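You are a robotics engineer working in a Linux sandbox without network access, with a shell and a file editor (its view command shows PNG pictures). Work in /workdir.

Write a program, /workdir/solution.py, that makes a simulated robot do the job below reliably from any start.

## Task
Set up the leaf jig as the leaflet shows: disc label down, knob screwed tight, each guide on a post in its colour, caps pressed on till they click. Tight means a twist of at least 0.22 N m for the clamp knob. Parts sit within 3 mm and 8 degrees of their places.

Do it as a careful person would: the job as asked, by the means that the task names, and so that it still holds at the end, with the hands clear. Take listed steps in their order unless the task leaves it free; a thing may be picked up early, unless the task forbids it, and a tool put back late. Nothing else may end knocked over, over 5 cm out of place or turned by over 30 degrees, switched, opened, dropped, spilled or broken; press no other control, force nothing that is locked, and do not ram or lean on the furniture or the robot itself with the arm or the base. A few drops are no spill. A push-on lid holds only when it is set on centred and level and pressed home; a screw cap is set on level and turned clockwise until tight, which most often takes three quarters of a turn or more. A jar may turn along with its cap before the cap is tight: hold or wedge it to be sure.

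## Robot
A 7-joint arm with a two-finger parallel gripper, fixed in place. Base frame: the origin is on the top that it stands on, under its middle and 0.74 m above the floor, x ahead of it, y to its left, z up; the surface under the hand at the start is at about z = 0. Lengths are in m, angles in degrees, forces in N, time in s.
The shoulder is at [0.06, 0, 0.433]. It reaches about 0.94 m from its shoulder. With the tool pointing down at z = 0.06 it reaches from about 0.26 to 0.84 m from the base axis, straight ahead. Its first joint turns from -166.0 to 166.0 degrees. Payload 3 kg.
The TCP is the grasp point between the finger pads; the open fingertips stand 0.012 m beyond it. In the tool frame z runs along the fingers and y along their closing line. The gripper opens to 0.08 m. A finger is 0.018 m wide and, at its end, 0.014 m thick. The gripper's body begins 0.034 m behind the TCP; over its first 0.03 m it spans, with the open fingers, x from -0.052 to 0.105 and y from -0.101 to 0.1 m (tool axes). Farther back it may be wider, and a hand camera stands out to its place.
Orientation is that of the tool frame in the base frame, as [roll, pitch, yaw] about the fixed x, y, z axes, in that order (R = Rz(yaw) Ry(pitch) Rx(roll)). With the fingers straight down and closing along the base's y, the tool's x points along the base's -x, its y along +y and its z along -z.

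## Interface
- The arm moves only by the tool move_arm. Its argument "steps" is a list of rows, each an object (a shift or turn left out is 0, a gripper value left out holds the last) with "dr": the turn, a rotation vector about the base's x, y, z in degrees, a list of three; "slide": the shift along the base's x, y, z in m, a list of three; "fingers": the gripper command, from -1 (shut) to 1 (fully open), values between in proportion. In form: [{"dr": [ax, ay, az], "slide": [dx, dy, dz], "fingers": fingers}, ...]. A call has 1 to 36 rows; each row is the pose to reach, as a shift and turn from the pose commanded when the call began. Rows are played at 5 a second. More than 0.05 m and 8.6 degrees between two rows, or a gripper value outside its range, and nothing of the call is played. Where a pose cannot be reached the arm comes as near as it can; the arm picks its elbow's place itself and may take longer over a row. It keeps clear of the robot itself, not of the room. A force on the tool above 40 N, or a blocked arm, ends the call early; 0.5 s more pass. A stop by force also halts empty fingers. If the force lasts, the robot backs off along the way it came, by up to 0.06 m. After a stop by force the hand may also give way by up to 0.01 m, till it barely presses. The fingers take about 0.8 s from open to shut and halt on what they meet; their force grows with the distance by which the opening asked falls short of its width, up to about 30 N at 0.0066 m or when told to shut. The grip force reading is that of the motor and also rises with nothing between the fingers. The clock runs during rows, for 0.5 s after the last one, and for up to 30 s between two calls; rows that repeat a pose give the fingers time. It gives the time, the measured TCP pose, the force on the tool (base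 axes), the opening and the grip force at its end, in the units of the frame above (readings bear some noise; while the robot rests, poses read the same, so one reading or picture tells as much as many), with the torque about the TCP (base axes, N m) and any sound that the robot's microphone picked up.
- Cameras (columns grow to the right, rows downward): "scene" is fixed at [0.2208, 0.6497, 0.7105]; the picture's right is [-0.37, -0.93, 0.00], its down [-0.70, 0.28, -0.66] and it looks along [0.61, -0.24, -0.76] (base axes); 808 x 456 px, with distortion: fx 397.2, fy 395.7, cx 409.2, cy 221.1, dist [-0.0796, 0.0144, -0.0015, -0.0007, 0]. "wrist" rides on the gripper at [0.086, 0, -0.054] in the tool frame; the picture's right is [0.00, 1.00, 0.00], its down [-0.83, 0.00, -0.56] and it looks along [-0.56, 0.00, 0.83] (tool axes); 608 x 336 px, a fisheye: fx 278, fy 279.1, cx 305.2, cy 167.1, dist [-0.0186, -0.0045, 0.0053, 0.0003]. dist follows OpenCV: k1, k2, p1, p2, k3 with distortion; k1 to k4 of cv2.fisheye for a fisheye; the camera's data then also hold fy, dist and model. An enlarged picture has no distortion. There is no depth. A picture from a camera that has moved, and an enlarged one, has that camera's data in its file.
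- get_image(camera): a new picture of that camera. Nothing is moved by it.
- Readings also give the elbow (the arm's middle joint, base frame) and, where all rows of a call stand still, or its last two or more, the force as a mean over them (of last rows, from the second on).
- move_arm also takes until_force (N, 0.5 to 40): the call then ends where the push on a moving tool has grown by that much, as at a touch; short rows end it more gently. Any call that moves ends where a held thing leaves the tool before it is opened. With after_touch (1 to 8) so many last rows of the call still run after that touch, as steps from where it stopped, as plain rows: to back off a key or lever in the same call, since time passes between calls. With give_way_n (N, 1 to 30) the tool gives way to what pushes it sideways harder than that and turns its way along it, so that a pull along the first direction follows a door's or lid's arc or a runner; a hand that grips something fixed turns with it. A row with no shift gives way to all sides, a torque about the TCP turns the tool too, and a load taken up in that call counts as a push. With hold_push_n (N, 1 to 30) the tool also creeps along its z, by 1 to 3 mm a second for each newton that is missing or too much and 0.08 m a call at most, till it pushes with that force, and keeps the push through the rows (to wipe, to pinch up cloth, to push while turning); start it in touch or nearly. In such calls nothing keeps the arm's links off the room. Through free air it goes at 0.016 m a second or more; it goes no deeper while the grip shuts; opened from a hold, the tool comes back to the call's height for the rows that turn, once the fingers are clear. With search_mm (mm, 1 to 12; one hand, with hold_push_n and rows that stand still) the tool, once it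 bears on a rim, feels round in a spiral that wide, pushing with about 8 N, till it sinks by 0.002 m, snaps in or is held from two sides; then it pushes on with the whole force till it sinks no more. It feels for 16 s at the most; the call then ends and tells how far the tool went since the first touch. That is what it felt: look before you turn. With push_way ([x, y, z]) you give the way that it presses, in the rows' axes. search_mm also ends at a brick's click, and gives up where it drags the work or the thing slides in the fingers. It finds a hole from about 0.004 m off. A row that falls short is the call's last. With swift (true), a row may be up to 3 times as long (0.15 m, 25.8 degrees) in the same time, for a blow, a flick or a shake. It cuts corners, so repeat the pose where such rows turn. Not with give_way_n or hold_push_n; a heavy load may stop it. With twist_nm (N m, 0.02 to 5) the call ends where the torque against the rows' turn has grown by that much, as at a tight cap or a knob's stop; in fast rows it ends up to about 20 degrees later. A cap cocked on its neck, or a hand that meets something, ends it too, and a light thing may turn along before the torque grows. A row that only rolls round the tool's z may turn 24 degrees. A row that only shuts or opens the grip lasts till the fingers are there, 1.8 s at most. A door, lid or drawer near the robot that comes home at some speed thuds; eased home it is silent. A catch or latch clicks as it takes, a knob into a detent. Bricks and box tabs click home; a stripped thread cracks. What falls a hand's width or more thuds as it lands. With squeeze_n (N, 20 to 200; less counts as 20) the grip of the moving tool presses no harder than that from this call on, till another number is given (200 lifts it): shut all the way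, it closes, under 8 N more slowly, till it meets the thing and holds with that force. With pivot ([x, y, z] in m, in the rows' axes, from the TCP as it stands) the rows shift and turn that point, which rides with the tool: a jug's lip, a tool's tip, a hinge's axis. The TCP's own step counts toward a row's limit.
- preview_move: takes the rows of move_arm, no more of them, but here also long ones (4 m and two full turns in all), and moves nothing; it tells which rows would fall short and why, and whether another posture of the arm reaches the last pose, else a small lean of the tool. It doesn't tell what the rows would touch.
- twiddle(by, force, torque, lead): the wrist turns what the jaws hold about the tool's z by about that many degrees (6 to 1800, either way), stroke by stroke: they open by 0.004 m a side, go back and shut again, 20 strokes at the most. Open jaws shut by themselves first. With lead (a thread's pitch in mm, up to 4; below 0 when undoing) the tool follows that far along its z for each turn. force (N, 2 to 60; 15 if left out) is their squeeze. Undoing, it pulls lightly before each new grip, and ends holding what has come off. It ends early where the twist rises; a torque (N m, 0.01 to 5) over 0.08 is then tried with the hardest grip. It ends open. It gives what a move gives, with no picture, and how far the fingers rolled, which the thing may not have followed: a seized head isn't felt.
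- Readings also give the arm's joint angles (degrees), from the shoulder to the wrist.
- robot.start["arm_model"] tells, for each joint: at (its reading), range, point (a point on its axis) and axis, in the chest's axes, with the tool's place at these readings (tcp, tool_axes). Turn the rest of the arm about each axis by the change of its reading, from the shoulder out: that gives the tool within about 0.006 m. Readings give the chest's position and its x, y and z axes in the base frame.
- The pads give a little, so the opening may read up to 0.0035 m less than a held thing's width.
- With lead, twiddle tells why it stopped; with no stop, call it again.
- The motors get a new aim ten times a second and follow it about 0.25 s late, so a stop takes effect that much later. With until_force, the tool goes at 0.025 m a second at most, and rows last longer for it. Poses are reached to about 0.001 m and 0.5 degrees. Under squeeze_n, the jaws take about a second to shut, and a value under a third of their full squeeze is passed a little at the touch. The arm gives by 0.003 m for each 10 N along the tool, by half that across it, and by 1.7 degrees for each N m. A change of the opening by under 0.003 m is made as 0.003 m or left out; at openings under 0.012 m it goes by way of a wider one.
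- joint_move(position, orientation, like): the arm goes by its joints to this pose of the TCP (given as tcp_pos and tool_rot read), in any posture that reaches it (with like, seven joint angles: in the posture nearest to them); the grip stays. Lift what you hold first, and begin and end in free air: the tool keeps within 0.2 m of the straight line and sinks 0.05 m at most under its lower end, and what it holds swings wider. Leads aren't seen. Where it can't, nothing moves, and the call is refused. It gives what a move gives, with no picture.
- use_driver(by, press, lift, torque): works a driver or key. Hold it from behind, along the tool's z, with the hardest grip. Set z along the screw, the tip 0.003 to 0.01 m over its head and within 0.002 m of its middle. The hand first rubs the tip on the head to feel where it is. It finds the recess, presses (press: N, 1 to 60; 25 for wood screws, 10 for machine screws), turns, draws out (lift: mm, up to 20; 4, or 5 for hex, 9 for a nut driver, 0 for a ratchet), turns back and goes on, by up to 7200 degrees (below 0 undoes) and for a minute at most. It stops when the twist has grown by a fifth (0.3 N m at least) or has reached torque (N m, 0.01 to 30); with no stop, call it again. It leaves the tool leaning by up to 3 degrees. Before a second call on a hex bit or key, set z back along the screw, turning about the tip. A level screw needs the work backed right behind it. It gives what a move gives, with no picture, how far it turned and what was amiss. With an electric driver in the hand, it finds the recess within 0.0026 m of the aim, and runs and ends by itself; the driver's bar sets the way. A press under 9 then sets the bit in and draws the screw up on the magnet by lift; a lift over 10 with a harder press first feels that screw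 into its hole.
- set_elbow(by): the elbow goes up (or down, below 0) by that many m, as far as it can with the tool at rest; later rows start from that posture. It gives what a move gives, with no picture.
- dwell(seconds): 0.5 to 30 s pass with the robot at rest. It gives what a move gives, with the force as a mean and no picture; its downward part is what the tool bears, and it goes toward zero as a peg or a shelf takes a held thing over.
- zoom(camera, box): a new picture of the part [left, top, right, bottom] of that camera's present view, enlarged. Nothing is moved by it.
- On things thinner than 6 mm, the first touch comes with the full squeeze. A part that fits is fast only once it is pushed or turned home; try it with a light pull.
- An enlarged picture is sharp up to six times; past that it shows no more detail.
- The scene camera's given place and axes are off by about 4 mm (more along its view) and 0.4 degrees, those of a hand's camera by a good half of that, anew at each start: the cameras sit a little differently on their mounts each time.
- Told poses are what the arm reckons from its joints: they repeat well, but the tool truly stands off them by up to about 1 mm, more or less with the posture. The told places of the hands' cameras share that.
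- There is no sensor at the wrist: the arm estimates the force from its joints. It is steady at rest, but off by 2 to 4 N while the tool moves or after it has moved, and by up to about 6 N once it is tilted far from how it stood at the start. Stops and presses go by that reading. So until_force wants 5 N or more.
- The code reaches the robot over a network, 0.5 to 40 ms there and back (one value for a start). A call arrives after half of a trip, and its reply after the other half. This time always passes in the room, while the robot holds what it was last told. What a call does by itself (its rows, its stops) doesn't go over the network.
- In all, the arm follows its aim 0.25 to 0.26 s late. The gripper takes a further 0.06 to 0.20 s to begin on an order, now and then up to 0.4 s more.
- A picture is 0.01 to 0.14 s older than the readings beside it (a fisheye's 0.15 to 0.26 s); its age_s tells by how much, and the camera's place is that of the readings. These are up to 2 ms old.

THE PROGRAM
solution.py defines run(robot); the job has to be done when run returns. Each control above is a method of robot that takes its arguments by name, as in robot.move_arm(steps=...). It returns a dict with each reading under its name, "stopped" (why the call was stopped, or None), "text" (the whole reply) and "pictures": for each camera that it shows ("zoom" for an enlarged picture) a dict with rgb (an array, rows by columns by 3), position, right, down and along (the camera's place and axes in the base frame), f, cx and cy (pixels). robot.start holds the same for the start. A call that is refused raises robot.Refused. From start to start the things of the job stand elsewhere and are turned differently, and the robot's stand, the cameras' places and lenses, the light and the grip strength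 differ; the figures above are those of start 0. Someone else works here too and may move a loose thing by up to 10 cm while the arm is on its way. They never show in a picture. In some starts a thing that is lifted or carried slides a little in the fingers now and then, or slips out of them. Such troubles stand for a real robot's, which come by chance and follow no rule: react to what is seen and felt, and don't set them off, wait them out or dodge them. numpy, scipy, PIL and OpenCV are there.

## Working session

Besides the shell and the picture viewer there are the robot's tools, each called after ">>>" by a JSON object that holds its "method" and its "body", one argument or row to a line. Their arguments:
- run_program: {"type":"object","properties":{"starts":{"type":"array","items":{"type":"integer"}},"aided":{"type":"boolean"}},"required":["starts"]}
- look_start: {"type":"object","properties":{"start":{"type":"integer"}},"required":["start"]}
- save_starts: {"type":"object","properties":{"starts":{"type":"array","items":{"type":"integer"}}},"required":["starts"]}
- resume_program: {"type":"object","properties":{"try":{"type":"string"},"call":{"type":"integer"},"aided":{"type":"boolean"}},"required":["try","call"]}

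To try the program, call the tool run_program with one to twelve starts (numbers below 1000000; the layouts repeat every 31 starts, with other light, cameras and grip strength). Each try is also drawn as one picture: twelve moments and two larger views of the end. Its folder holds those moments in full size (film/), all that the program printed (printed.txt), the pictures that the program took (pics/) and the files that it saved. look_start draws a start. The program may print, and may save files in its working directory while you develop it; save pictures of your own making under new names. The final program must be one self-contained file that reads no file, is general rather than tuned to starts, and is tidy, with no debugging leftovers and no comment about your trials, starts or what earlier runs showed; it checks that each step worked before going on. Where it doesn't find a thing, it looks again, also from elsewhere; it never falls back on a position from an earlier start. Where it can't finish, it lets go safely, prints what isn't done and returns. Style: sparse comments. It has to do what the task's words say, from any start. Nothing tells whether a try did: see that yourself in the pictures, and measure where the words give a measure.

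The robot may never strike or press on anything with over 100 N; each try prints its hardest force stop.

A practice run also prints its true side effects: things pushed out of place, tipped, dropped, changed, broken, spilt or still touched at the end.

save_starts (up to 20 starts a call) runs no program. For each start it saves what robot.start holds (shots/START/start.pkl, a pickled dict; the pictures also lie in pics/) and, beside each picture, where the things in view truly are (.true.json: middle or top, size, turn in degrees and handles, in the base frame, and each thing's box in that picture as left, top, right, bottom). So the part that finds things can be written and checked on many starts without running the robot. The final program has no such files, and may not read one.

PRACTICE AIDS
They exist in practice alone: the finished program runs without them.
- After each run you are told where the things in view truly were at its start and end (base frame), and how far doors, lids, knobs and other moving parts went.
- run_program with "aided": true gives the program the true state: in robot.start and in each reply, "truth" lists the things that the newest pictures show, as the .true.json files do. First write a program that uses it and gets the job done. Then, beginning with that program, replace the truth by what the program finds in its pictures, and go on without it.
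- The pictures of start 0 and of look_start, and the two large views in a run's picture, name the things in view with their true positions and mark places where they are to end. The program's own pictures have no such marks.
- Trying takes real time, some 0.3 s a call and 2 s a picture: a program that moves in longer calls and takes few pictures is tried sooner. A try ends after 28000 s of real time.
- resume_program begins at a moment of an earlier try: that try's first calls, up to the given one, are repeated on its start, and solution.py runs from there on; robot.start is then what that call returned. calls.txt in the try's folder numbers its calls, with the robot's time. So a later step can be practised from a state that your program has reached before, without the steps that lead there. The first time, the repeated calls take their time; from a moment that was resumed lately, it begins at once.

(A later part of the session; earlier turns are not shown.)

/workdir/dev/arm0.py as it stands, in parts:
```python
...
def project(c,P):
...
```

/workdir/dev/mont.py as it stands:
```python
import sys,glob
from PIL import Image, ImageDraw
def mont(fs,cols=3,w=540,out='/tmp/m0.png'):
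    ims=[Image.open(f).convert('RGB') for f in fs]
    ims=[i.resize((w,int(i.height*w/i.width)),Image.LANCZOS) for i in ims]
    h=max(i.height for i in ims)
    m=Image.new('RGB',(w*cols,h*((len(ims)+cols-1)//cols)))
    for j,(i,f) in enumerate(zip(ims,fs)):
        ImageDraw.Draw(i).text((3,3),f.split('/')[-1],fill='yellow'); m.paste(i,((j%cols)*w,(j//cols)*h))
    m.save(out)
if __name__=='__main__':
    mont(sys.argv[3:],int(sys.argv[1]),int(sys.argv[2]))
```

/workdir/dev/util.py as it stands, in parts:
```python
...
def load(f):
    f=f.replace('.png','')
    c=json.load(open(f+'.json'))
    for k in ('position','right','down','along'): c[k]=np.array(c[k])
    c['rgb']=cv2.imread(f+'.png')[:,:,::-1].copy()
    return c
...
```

View /tmp/m0.png

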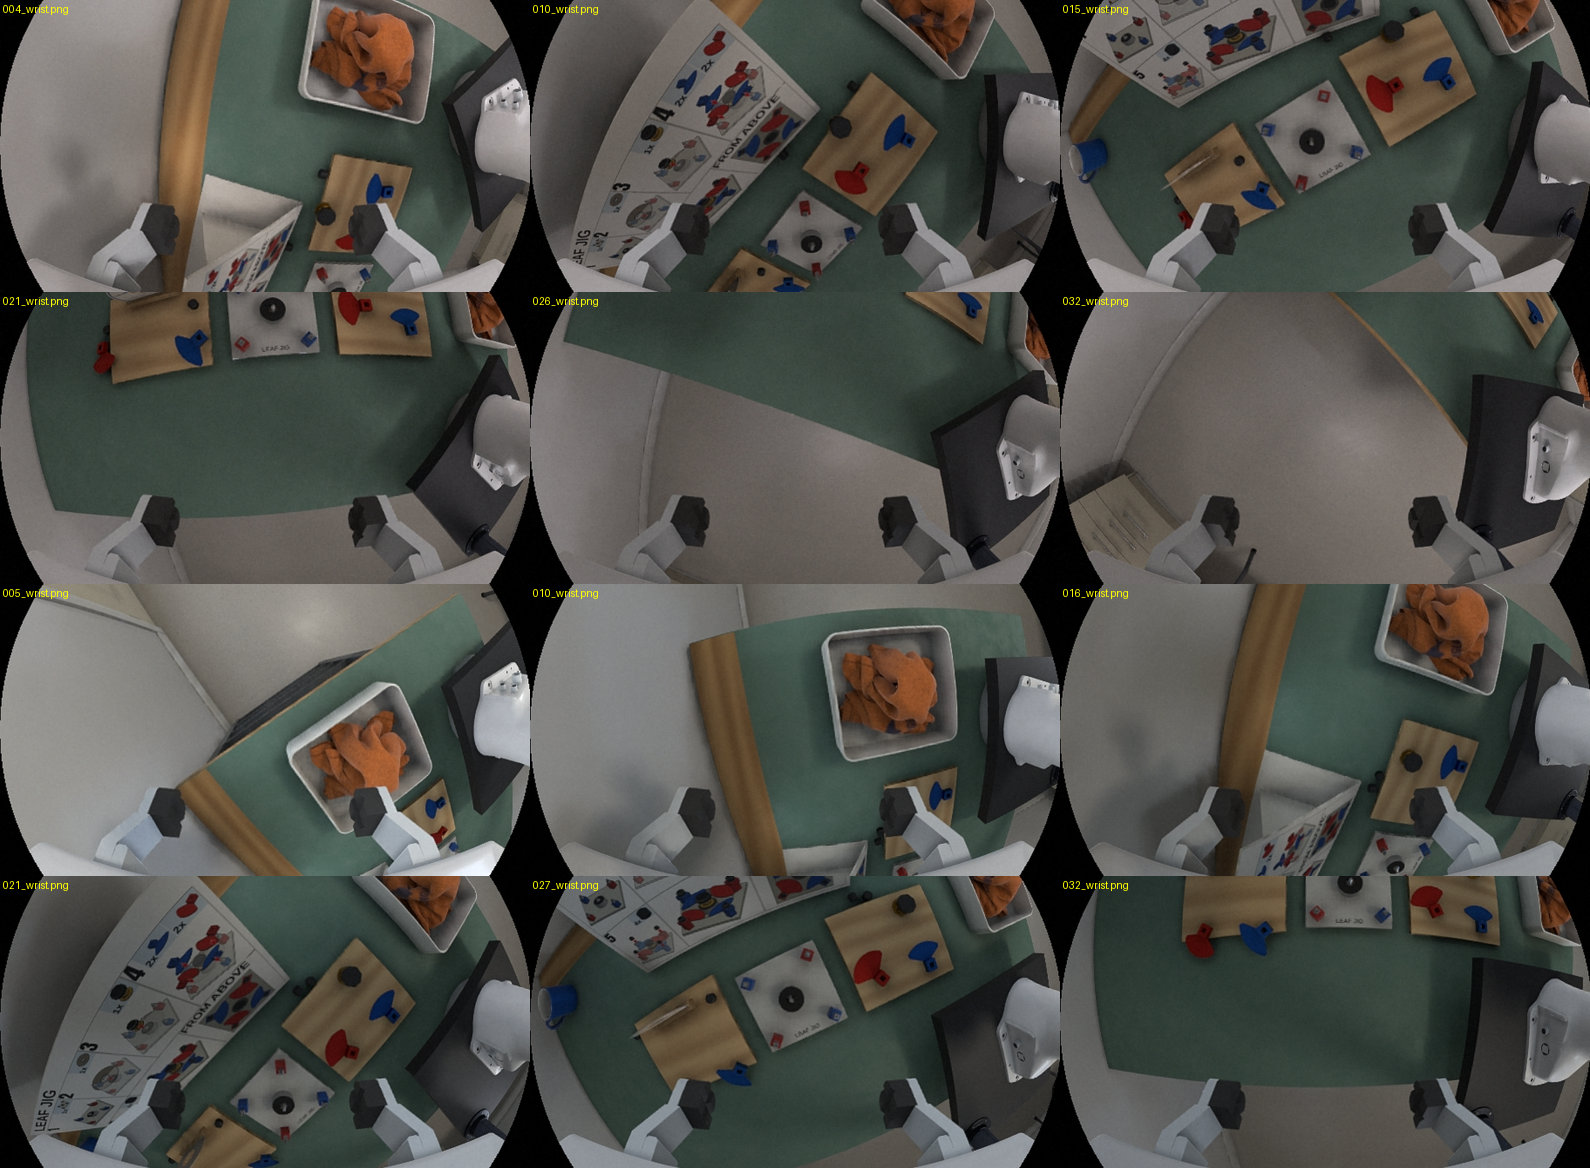

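```bash
cd /workdir/dev; cat > c1.py <<'E'
from util import *
import glob
np.set_printoptions(suppress=True,precision=2,linewidth=170)
def col(c,P,r=1):
    u,v=project(c,P)[0].round().astype(int); H,W=c['rgb'].shape[:2]
    if not(r<u<W-r-1 and r<v<H-r-1): return None
    return np.median(c['rgb'][v-r:v+r+1,u-r:u+r+1].reshape(-1,3),0)
def f(x): return '      -      ' if x is None else f'{x[1]:3.0f} {np.log((x[0]+4)/(x[1]+4)):+.2f}{np.log((x[2]+4)/(x[1]+4)):+.2f}'
for s in range(31):
    c=load(f'../shots/{s}/pics/000_wrist'); T=json.load(open(f'../shots/{s}/pics/000_wrist.true.json'))['things']
    im=cv2.GaussianBlur(c['rgb'],(0,0),1).astype(float); r,g,b=np.moveaxis(im,-1,0)
    gm=(g>r*1.12)&(g>b*1.02)&(g>25); wm=(r>g*1.15)&(g>b*1.3)&(g>r*.6)&(g>40)
    o=[f(np.median(im[gm],0)) if gm.sum()>500 else f(None), f(np.median(im[wm],0)) if wm.sum()>300 else f(None), f(np.median(im[268:285,135:150].reshape(-1,3),0)), f(np.median(im[245:260,180:195].reshape(-1,3),0))]
    for n,dz in (('red',-.005),('blue',-.005),('cap',0),('clamp',.016)):
        t=[t for t in T if n in t['name']]
        o.append(f(col(c,np.array(t[0]['centre'])+[0,0,dz])) if t else f(None))
    print(f'{s:2d}',' | '.join(o))
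E
python3 c1.py
```

```text
 0  76 -0.19-0.11 |  89 +0.24-0.34 | 145 +0.01+0.02 |  35 +0.05+0.00 |  34 +0.63-0.05 |  31 -0.78+0.69 |  32 +0.15-0.06 |  27 +0.03+0.03
 1  79 -0.24-0.09 |  76 +0.26-0.39 | 135 -0.04+0.02 |  36 -0.03+0.02 |       -       |       -       |   0 +0.00+0.00 |       -      
 2  74 -0.20-0.20 |  84 +0.24-0.45 | 119 -0.01-0.06 |  30 +0.03-0.13 |       -       |       -       |  23 +0.04-0.30 |  14 +0.54-1.50
 3 104 -0.16-0.15 | 114 +0.27-0.38 | 169 +0.05-0.05 |  49 +0.07-0.06 |  11 +1.70-0.41 |  50 -0.77+0.63 |  36 +0.07-0.13 |  39 +0.05-0.02
 4  72 -0.17-0.13 |  81 +0.28-0.40 | 115 +0.02-0.02 |  32 +0.05-0.06 |       -       |       -       |  29 +0.03-0.10 |  56 +0.31-0.84
 5  87 -0.21-0.09 |  95 +0.25-0.35 | 147 +0.00+0.01 |  42 +0.04+0.00 |  22 +1.32-0.12 |  44 -0.61+0.63 |  35 +0.05-0.05 |  35 +0.00+0.03
 6  95 -0.16-0.19 | 118 +0.28-0.43 | 149 +0.04-0.07 |  41 +0.06-0.07 |       -       |       -       |   1 -0.22-0.22 |       -      
 7  73 -0.17-0.17 |  88 +0.27-0.41 | 118 +0.04-0.06 |  31 +0.06-0.09 |       -       |       -       |   0 +0.00+0.00 |  25 +0.44-1.98
 8  79 -0.20-0.13 |  82 +0.25-0.38 | 123 +0.01-0.06 |  31 +0.03-0.09 |  16 +1.45-0.22 |  34 -0.75+0.61 |  21 +0.11-0.27 |  25 +0.03-0.04
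 9  75 -0.21-0.12 |  83 +0.23-0.39 | 105 +0.02-0.04 |  29 +0.03-0.03 |  13 +1.43-0.19 |  33 -0.97+0.68 |  22 +0.00+0.00 |  26 +0.00+0.03
10  82 -0.19-0.18 |  98 +0.24-0.39 | 166 +0.02-0.05 |  45 +0.06-0.06 |  11 +1.64-0.31 |  32 -1.19+0.59 |  24 +0.13-0.20 |  19 +0.04-0.19
11  85 -0.18-0.16 | 123 +0.21-0.38 | 112 +0.15-0.14 |  41 +0.02-0.09 |  24 +1.42-0.24 |  43 -0.96+0.66 |  42 +0.02-0.04 |  38 +0.00-0.05
12  82 -0.18-0.12 | 103 +0.23-0.33 | 113 +0.05-0.03 |  38 +0.05-0.02 |  15 +1.56-0.24 |  42 -0.83+0.61 |  36 -0.05-0.11 |       -      
13  79 -0.14-0.21 | 109 +0.26-0.44 | 152 +0.04-0.09 |  36 +0.10-0.13 |  15 +1.64-0.38 |  49 -0.93+0.61 |  33 +0.05-0.11 |  39 +0.11-0.26
14  77 -0.13-0.22 |  87 +0.33-0.45 | 131 +0.09-0.11 |  36 +0.12-0.13 |  19 +1.28-0.30 |  35 -0.72+0.51 |  27 +0.15-0.14 |  27 +0.12-0.07
15  80 -0.21-0.13 | 100 +0.22-0.34 | 159 -0.02+0.01 |  43 +0.00-0.02 |   0 +0.00+0.00 |       -       |  22 +0.04+0.04 |  34 -0.03+0.00
16  94 -0.19-0.11 | 131 +0.22-0.33 | 152 +0.04-0.03 |  38 +0.05-0.02 |  27 +1.36-0.14 |       -       |  34 +0.08-0.05 |  40 +0.24-0.84
17  78 -0.19-0.16 |  94 +0.24-0.37 | 102 +0.05-0.09 |  32 +0.03-0.09 |  18 +1.43-0.10 |  38 -0.90+0.61 |  22 +0.14-0.04 |   7 +0.37-0.45
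18  93 -0.17-0.14 | 120 +0.23-0.33 | 155 +0.06-0.08 |  38 +0.02-0.05 |       -       |  46 -0.97+0.63 |  52 +0.07-0.11 |  38 +0.05+0.00
19  94 -0.13-0.24 | 112 +0.28-0.45 | 178 +0.06-0.10 |  50 +0.09-0.14 |  21 +1.47-0.51 |  38 -0.90+0.53 |  28 +0.09-0.21 |  35 +0.14-0.11
20  64 -0.18-0.21 |  78 +0.24-0.42 | 135 +0.03-0.07 |  33 +0.05-0.08 |  12 +1.67-0.29 |  25 -1.17+0.64 |  23 +0.04-0.16 |  25 +0.00-0.11
21  67 -0.19-0.17 |  87 +0.23-0.38 | 111 +0.01-0.04 |  27 +0.03-0.07 |  10 +1.68-0.34 |  30 -1.13+0.68 |  19 +0.00+0.00 |  17 +0.21-0.34
22 111 -0.16-0.17 | 125 +0.26-0.39 | 154 +0.06-0.09 |  49 +0.06-0.04 |  31 +1.22-0.22 |  59 -0.62+0.55 |  41 +0.09-0.09 |  44 +0.04-0.02
23  76 -0.16-0.19 |  80 +0.23-0.39 | 156 +0.01-0.06 |  43 +0.04-0.09 |  12 +1.52-0.37 |  31 -0.99+0.63 |  24 +0.04-0.24 |  28 +0.00-0.10
24  86 -0.16-0.20 |  97 +0.30-0.46 | 146 +0.10-0.11 |  35 +0.10-0.11 |       -       |       -       |       -       |  58 +0.35-1.04
25  75 -0.16-0.23 |  79 +0.24-0.43 | 171 +0.03-0.09 |  46 +0.06-0.11 |  13 +1.55-0.35 |  36 -0.69+0.52 |  23 +0.11-0.16 |  32 +0.05-0.12
26  78 -0.17-0.14 |  93 +0.24-0.36 | 158 +0.05-0.08 |  45 +0.04+0.00 |   0 +0.00+0.00 |  41 -0.92+0.69 |  35 +0.07-0.11 |  34 +0.05-0.03
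27 100 -0.21-0.13 | 131 +0.20-0.36 | 171 +0.00-0.02 |  48 -0.02-0.02 |   0 +2.30+0.00 |       -       |  32 +0.08-0.12 |  43 -0.02-0.02
28 106 -0.19-0.13 | 130 +0.24-0.34 | 130 -0.02+0.05 |  54 +0.05-0.05 |  16 +1.50-0.22 |  44 -0.98+0.71 |  43 +0.02+0.02 |  46 +0.02+0.00
29  87 -0.18-0.18 | 121 +0.23-0.39 | 133 +0.06-0.12 |  42 +0.02-0.07 |  26 +1.35-0.27 |  40 -1.01+0.66 |  43 -0.02-0.07 |  17 +0.62-1.66
30  79 -0.21-0.14 |  91 +0.22-0.36 | 119 +0.02-0.06 |  42 +0.00-0.04 |  13 +1.48-0.27 |  37 -1.01+0.62 |  24 +0.10-0.11 |  41 +0.02-0.07
```

```bash
cd /workdir/dev; cat m2.py m3.py m4.py | cut -c1-260 | head -120; python3 mont.py 4 400 ../runs/009_start18/pics/*_zoom.png; ls ../runs/009_start18/pics/*_zoom.png | wc -l; python3 mont.py 6 266 $(ls ../runs/009_start18/pics/*_zoom.png | sed -n '5,22p') ../runs/008_start18/pics/*_zoom.png $(ls ../runs/007_start18/pics/*_zoom.png | sed -n '2p;4p;9p')
```

```text
from m1 import *
import re,glob,os
def tcp_table(d):
    calls=[l.split() for l in open(d+'calls.txt')]
    gos=[l for l in open(d+'printed.txt') if l.startswith('go') or l.startswith('grip')]
    g=-1; out=[]
    for c in calls:
        if 'move_arm' in c: g+=1
        if 'get_image' in c or 'zoom' in c: out.append(np.array(eval(re.findall(r'\[[^\]]*\]',gos[g])[0])))
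    fs=sorted(glob.glob(d+'pics/*.json'))[2:]
    return {int(os.path.basename(f)[:3]):p for f,p in zip(fs,out)}
MOUNT_R=Rot.from_euler('xyz',[-34.2,0,90],degrees=True).as_matrix(); MOUNT=A(85.5,0,-55.5)*MM
def L(d,i,tab):
    c=load(d+f'pics/{i:03d}_zoom'); U,_,V=np.linalg.svd(np.column_stack([c['right'],c['down'],c['along']])); R=U@V@MOUNT_R.T
    c['tcp']=tab[i]; c['R']=R; c['position']=tab[i]+R@MOUNT; return c
d='../runs/006_start7/'; tab=tcp_table(d)
if __name__=='__main__':
  C[:]=[L(d,i,tab) for i in (4,10,11,12,18,19,20,26,31,49)]
  x=np.load('cal7.npy'); x[6:9]=265,470,3
  pr=np.ones(19)*3; pr[10]=pr[18]=.01
  x,obs=solve(build,x,names,C,[12,8,4,3],pr)
  np.save('cal7b.npy',x)
  c=fixed(C[0],x); print(c['R'].T@(c['position']-c['tcp']))
  R=c['R']; ims=[]
  for i in (4,18):
    c=fixed(L(d,i,tab),x);R=c['R']
    ims+=[rectify(c,c['tcp']+R@A(.0088,0,0),R[:,1],R[:,2],(s*.048-.02,s*.048+.02),(-.02,.02),.00008,.002,2) for s in (-1,1)]
    ims+=[rectify(c,c['tcp']+R@A(0,.04,0),R[:,0],R[:,2],(-.02,.02),(-.02,.02),.00008,.002,2)]
  save(ims,cols=3)
from geo import *
d='../runs/006_start7/pics/'
cal=np.load('cal7.npy'); L=lambda i: fixed(load(d+f'{i:03d}_zoom'),cal)
def guide(g,paint):
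    b,h,t,xa,ya,xb,yb,xt,yr=g
    r=((xt-xb)**2+yb**2)/(2*(xt-xb)); a=np.linspace(-1,1,21)*np.arcsin(yb/r)
    poly=[(b,-yr),(xa,-ya)]+[(xt-r+r*np.cos(q),r*np.sin(q)) for q in a]+[(xa,ya),(b,yr)]
    return [(box(-b,b,-b,b,0,h),paint),(prism(poly,0,t),paint)]
ims=[]
for paint,ids,cen,yaw,g in (('red',(54,60),(258,322),-15,[10,13,2.5,28,35,34,37.5,52,10]),('blue',(66,72),(233,210),178,[10,13,2.5,28,35,34,37.5,46,10])):
    C=[L(i) for i in ids]
    for dy in (0,180):
        R=rot([0,0,1],yaw+dy); o=A(*cen,13.4)-R@A((g[7]-10)/2,0,0)+A(-.8,.6,0)
        x0=np.array([*o,yaw+dy]+g)
        def build(x): 
            s=put(guide(x[4:],paint),x[:3]*MM,rot([0,0,1],x[3])); return [(c,s) for c in C]
        if dy==180:
            x,_=solve(build,x0,'x y z yaw b h t xa ya xb yb xt yr'.split(),C,[30,20,12,8,5,3],verbose=False,gap=1e-3)
            ims+=[overlay(*b,gap=5e-4) for b in build(x)]
C=[L(89),L(95)]
def cap(x): return [(lathe([(x[3]-x[7],0),(x[3],x[7]),(x[3],x[4]-x[5]),(x[6],x[4])]),'black')]
build=lambda x:[(c,put(cap(x),x[:3]*MM,np.eye(3))) for c in C]
x,_=solve(build,np.array([283.2,182.6,13.4,9,14.5,2.5,6.5,.5]),'x y z r h ch rt cb'.split(),C,[20,12,8,5,3],verbose=False,prior=np.array([9,9,.1,9,9,9,9,.2]))
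ims+=[overlay(*build(x)[1],gap=5e-4)]
C=[L(78),L(84)]
build=lambda x:[(c,put(cap(x),(x[:3]+A(0,0,x[4]))*MM,rot([1,0,0],180))) for c in C]
x,_=solve(build,np.array([395.2,352.6,1.4,9,14.5,2.5,6.5,.5]),'x y z r h ch rt cb'.split(),C,[20,12,8,5,3],verbose=False,prior=np.array([9,9,.1,9,9,9,9,.2]))
ims+=[overlay(*build(x)[1],gap=5e-4)]
save(ims,cols=3)
from geo import *
d='../runs/006_start7/pics/'
cal=np.load('cal7.npy'); L=lambda i: fixed(load(d+f'{i:03d}_zoom'),cal)
def knob(k):
    rf,tf,rn,z1,rh,h,c=k
    return [(lathe([(rf-.5,0),(rf,.5),(rf,tf-.5),(rf-.5,tf)]),'brass'),(lathe([(rn,tf),(rn,z1)]),'brass'),(lathe([(rh-1,z1),(rh,z1+1),(rh,h-c),(rh-c,h)],8),'black')]
C=[L(101),L(107)]
build=lambda x:[(c,put(knob(x[4:]),(x[:3]+A(0,0,x[9]))*MM,rot([0,0,1],x[3])@rot([1,0,0],180))) for c in C]
x,_=solve(build,np.array([450.2,200.6,1.4,0,17,3,10.5,20,18,33,2]),'x y z yaw rf tf rn z1 rh h c'.split(),C,[20,12,8,5,3],verbose=False,prior=np.array([9,9,.1,9,9,9,9,9,9,9,9]),gap=1e-3)
ims=[overlay(*b,gap=5e-4,gain=2) for b in build(x)]
c=L(113)
ims+=[rectify(c,A(.3352,.6856,.0724),A(0,-1,0),A(0,0,-1),(-.076,.076),(-.076,.076),.00025,.01,1.5)]
save(ims,cols=3)
# stand plate
c=load('../shots/28/pics/000_scene'); c2=load('../shots/15/pics/000_scene'); c3=load('../shots/26/pics/000_scene')
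save([rectify(c,A(0,0,.1),A(1,0,0),A(0,-1,0),(-.3,.4),(-.35,.35),.00125,.05,2) for c in (c,c2,c3)],'/tmp/m1.png')
27
```

View /tmp/m0.png

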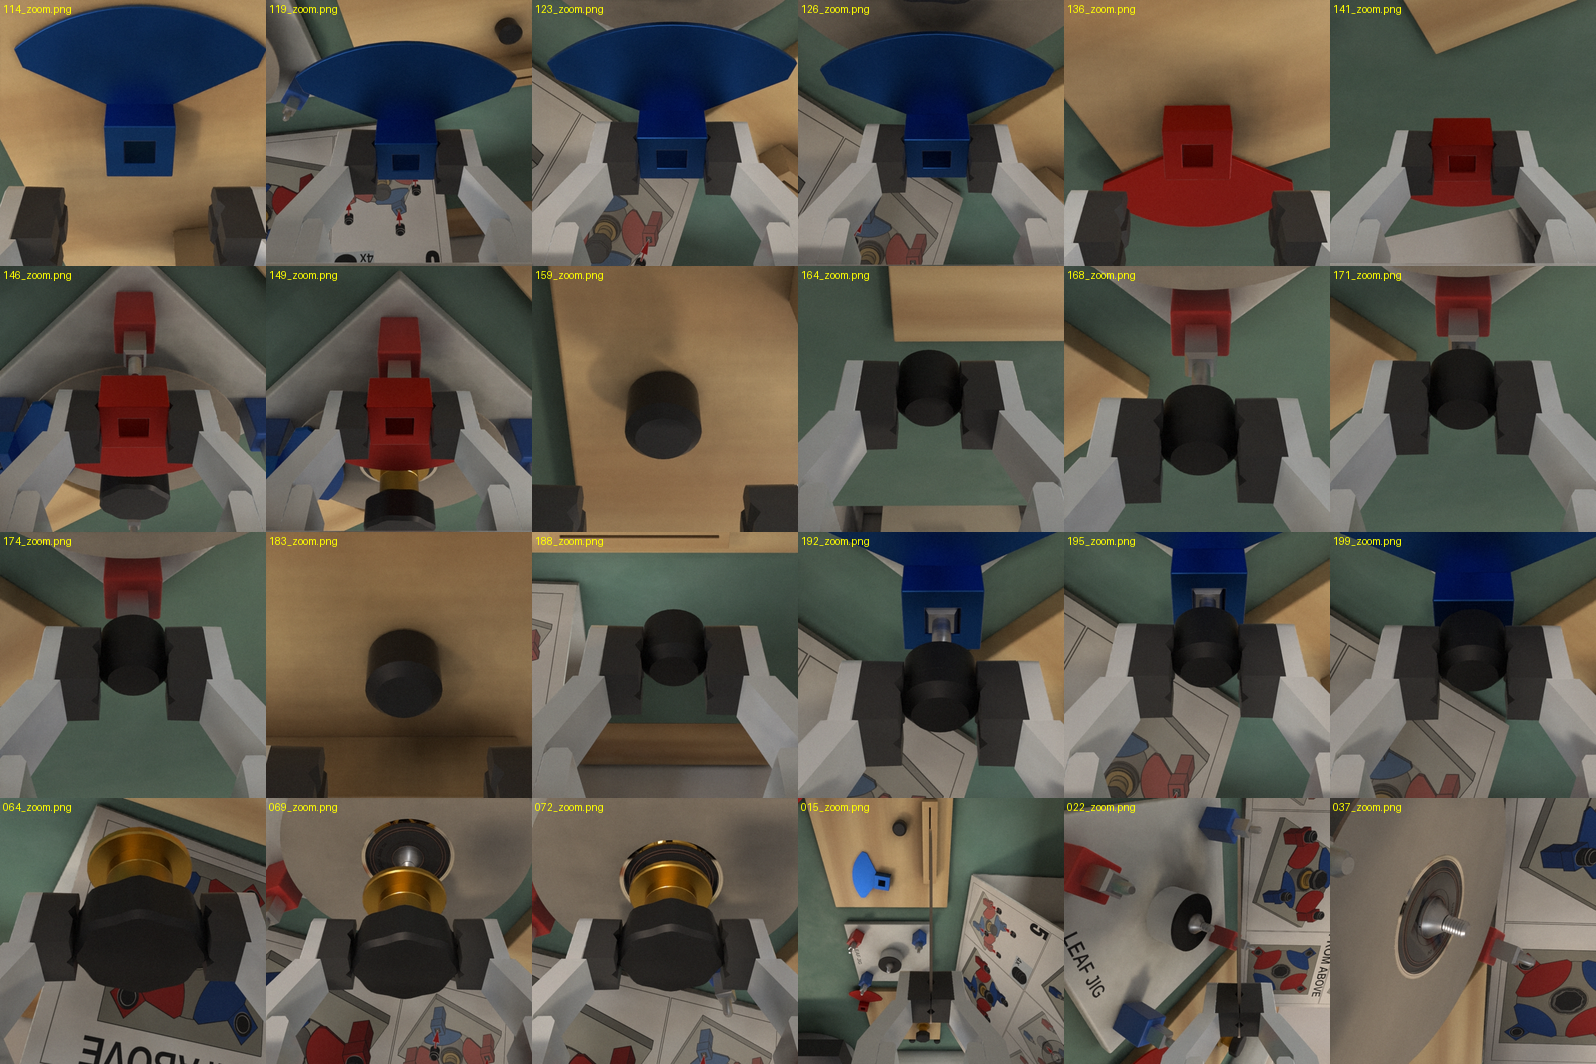

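```bash
cd /workdir/dev; python3 m3.py; python3 m4.py; python3 - <<'E'
import pickle,cv2,numpy as np
d=pickle.load(open('../runs/010_start1/survey.pkl','rb'))
for x in d[9:12]: print(x['keys'],{k:v for k,v in x['pic'].items() if k!='rgb'})
E
cat ../runs/009_start18/pics/164_zoom.json; cat ../runs/009_start18/pics/163_wrist.json | head -c 900; python3 mont.py 3 530 ../runs/010_start1/pics/0{22,23,28}_zoom.png ../runs/007_start18/pics/015_zoom.png ../runs/009_start18/pics/16{3_wrist,4_zoom}.png
```

```text
{'x': 277.02, 'y': 317.06, 'z': 13.19, 'yaw': 165.31, 'b': 10.87, 'h': 12.64, 't': 1.56, 'xa': 25.13, 'ya': 36.09, 'xb': 31.65, 'yb': 37.56, 'xt': 51.59, 'yr': 10.64}
{'x': 215.71, 'y': 210.73, 'z': 13.7, 'yaw': 358.69, 'b': 10.93, 'h': 12.35, 't': 1.48, 'xa': 24.96, 'ya': 35.99, 'xb': 31.38, 'yb': 37.43, 'xt': 44.81, 'yr': 11.1}
{'x': 282.79, 'y': 182.73, 'z': 13.4, 'r': 9.01, 'h': 14.52, 'ch': 2.47, 'rt': 6.53, 'cb': 0.46}
{'x': 395.73, 'y': 351.89, 'z': 1.4, 'r': 9.03, 'h': 13.92, 'ch': 1.86, 'rt': 6.5, 'cb': 0.52}
{'x': 450.42, 'y': 200.97, 'z': 1.4, 'yaw': 4.83, 'rf': 16.98, 'tf': 3.04, 'rn': 10.51, 'z1': 19.61, 'rh': 17.95, 'h': 32.96, 'c': 0.19}
['stopped', 'text', 'taken', 'truth', 'pictures'] {'position': array([0.4514, 0.2509, 0.4237]), 'right': array([-0.7638, -0.6454,  0.0049]), 'down': array([-0.6302,  0.7475,  0.2096]), 'along': array([-0.1389,  0.1571, -0.9778]), 'f': 278.0, 'cx': 305.2, 'cy': 167.1, 'fy': 279.1, 'dist': array([-0.0186, -0.0045,  0.0053,  0.0003]), 'model': 'fisheye', 'age_s': 0.168}
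['stopped', 'text', '1.39 times; it has an f, cx and cy of its own', 'truth', 'pictures'] {'position': array([0.4514, 0.2509, 0.4237]), 'right': array([-0.7638, -0.6454,  0.0049]), 'down': array([-0.6302,  0.7475,  0.2096]), 'along': array([-0.1389,  0.1571, -0.9778]), 'f': 387.7, 'cx': 550.0, 'cy': 397.7, 'age_s': 0.188}
['stopped', 'text', '1.62 times; it has an f, cx and cy of its own', 'truth', 'pictures'] {'position': array([0.4514, 0.2509, 0.4237]), 'right': array([-0.7638, -0.6454,  0.0049]), 'down': array([-0.6302,  0.7475,  0.2096]), 'along': array([-0.1389,  0.1571, -0.9778]), 'f': 450.4, 'cx': 144.3, 'cy': 396.5, 'age_s': 0.174}
{"position": [0.3863, 0.7159, 0.2025], "right": [-0.0045, -1.0, -0.003], "down": [-0.8254, 0.002, 0.5645], "along": [-0.5645, 0.0051, -0.8254], "f": 857.0, "cx": 294.6, "cy": -15.4, "age_s": 0.232}{"position": [0.3863, 0.7159, 0.2025], "right": [-0.0046, -1.0, -0.003], "down": [-0.8253, 0.0021, 0.5646], "along": [-0.5645, 0.0051, -0.8253], "f": 278.0, "cx": 305.2, "cy": 167.1, "fy": 279.1, "dist": [-0.0186, -0.0045, 0.0053, 0.0003], "model": "fisheye", "age_s": 0.226}
```

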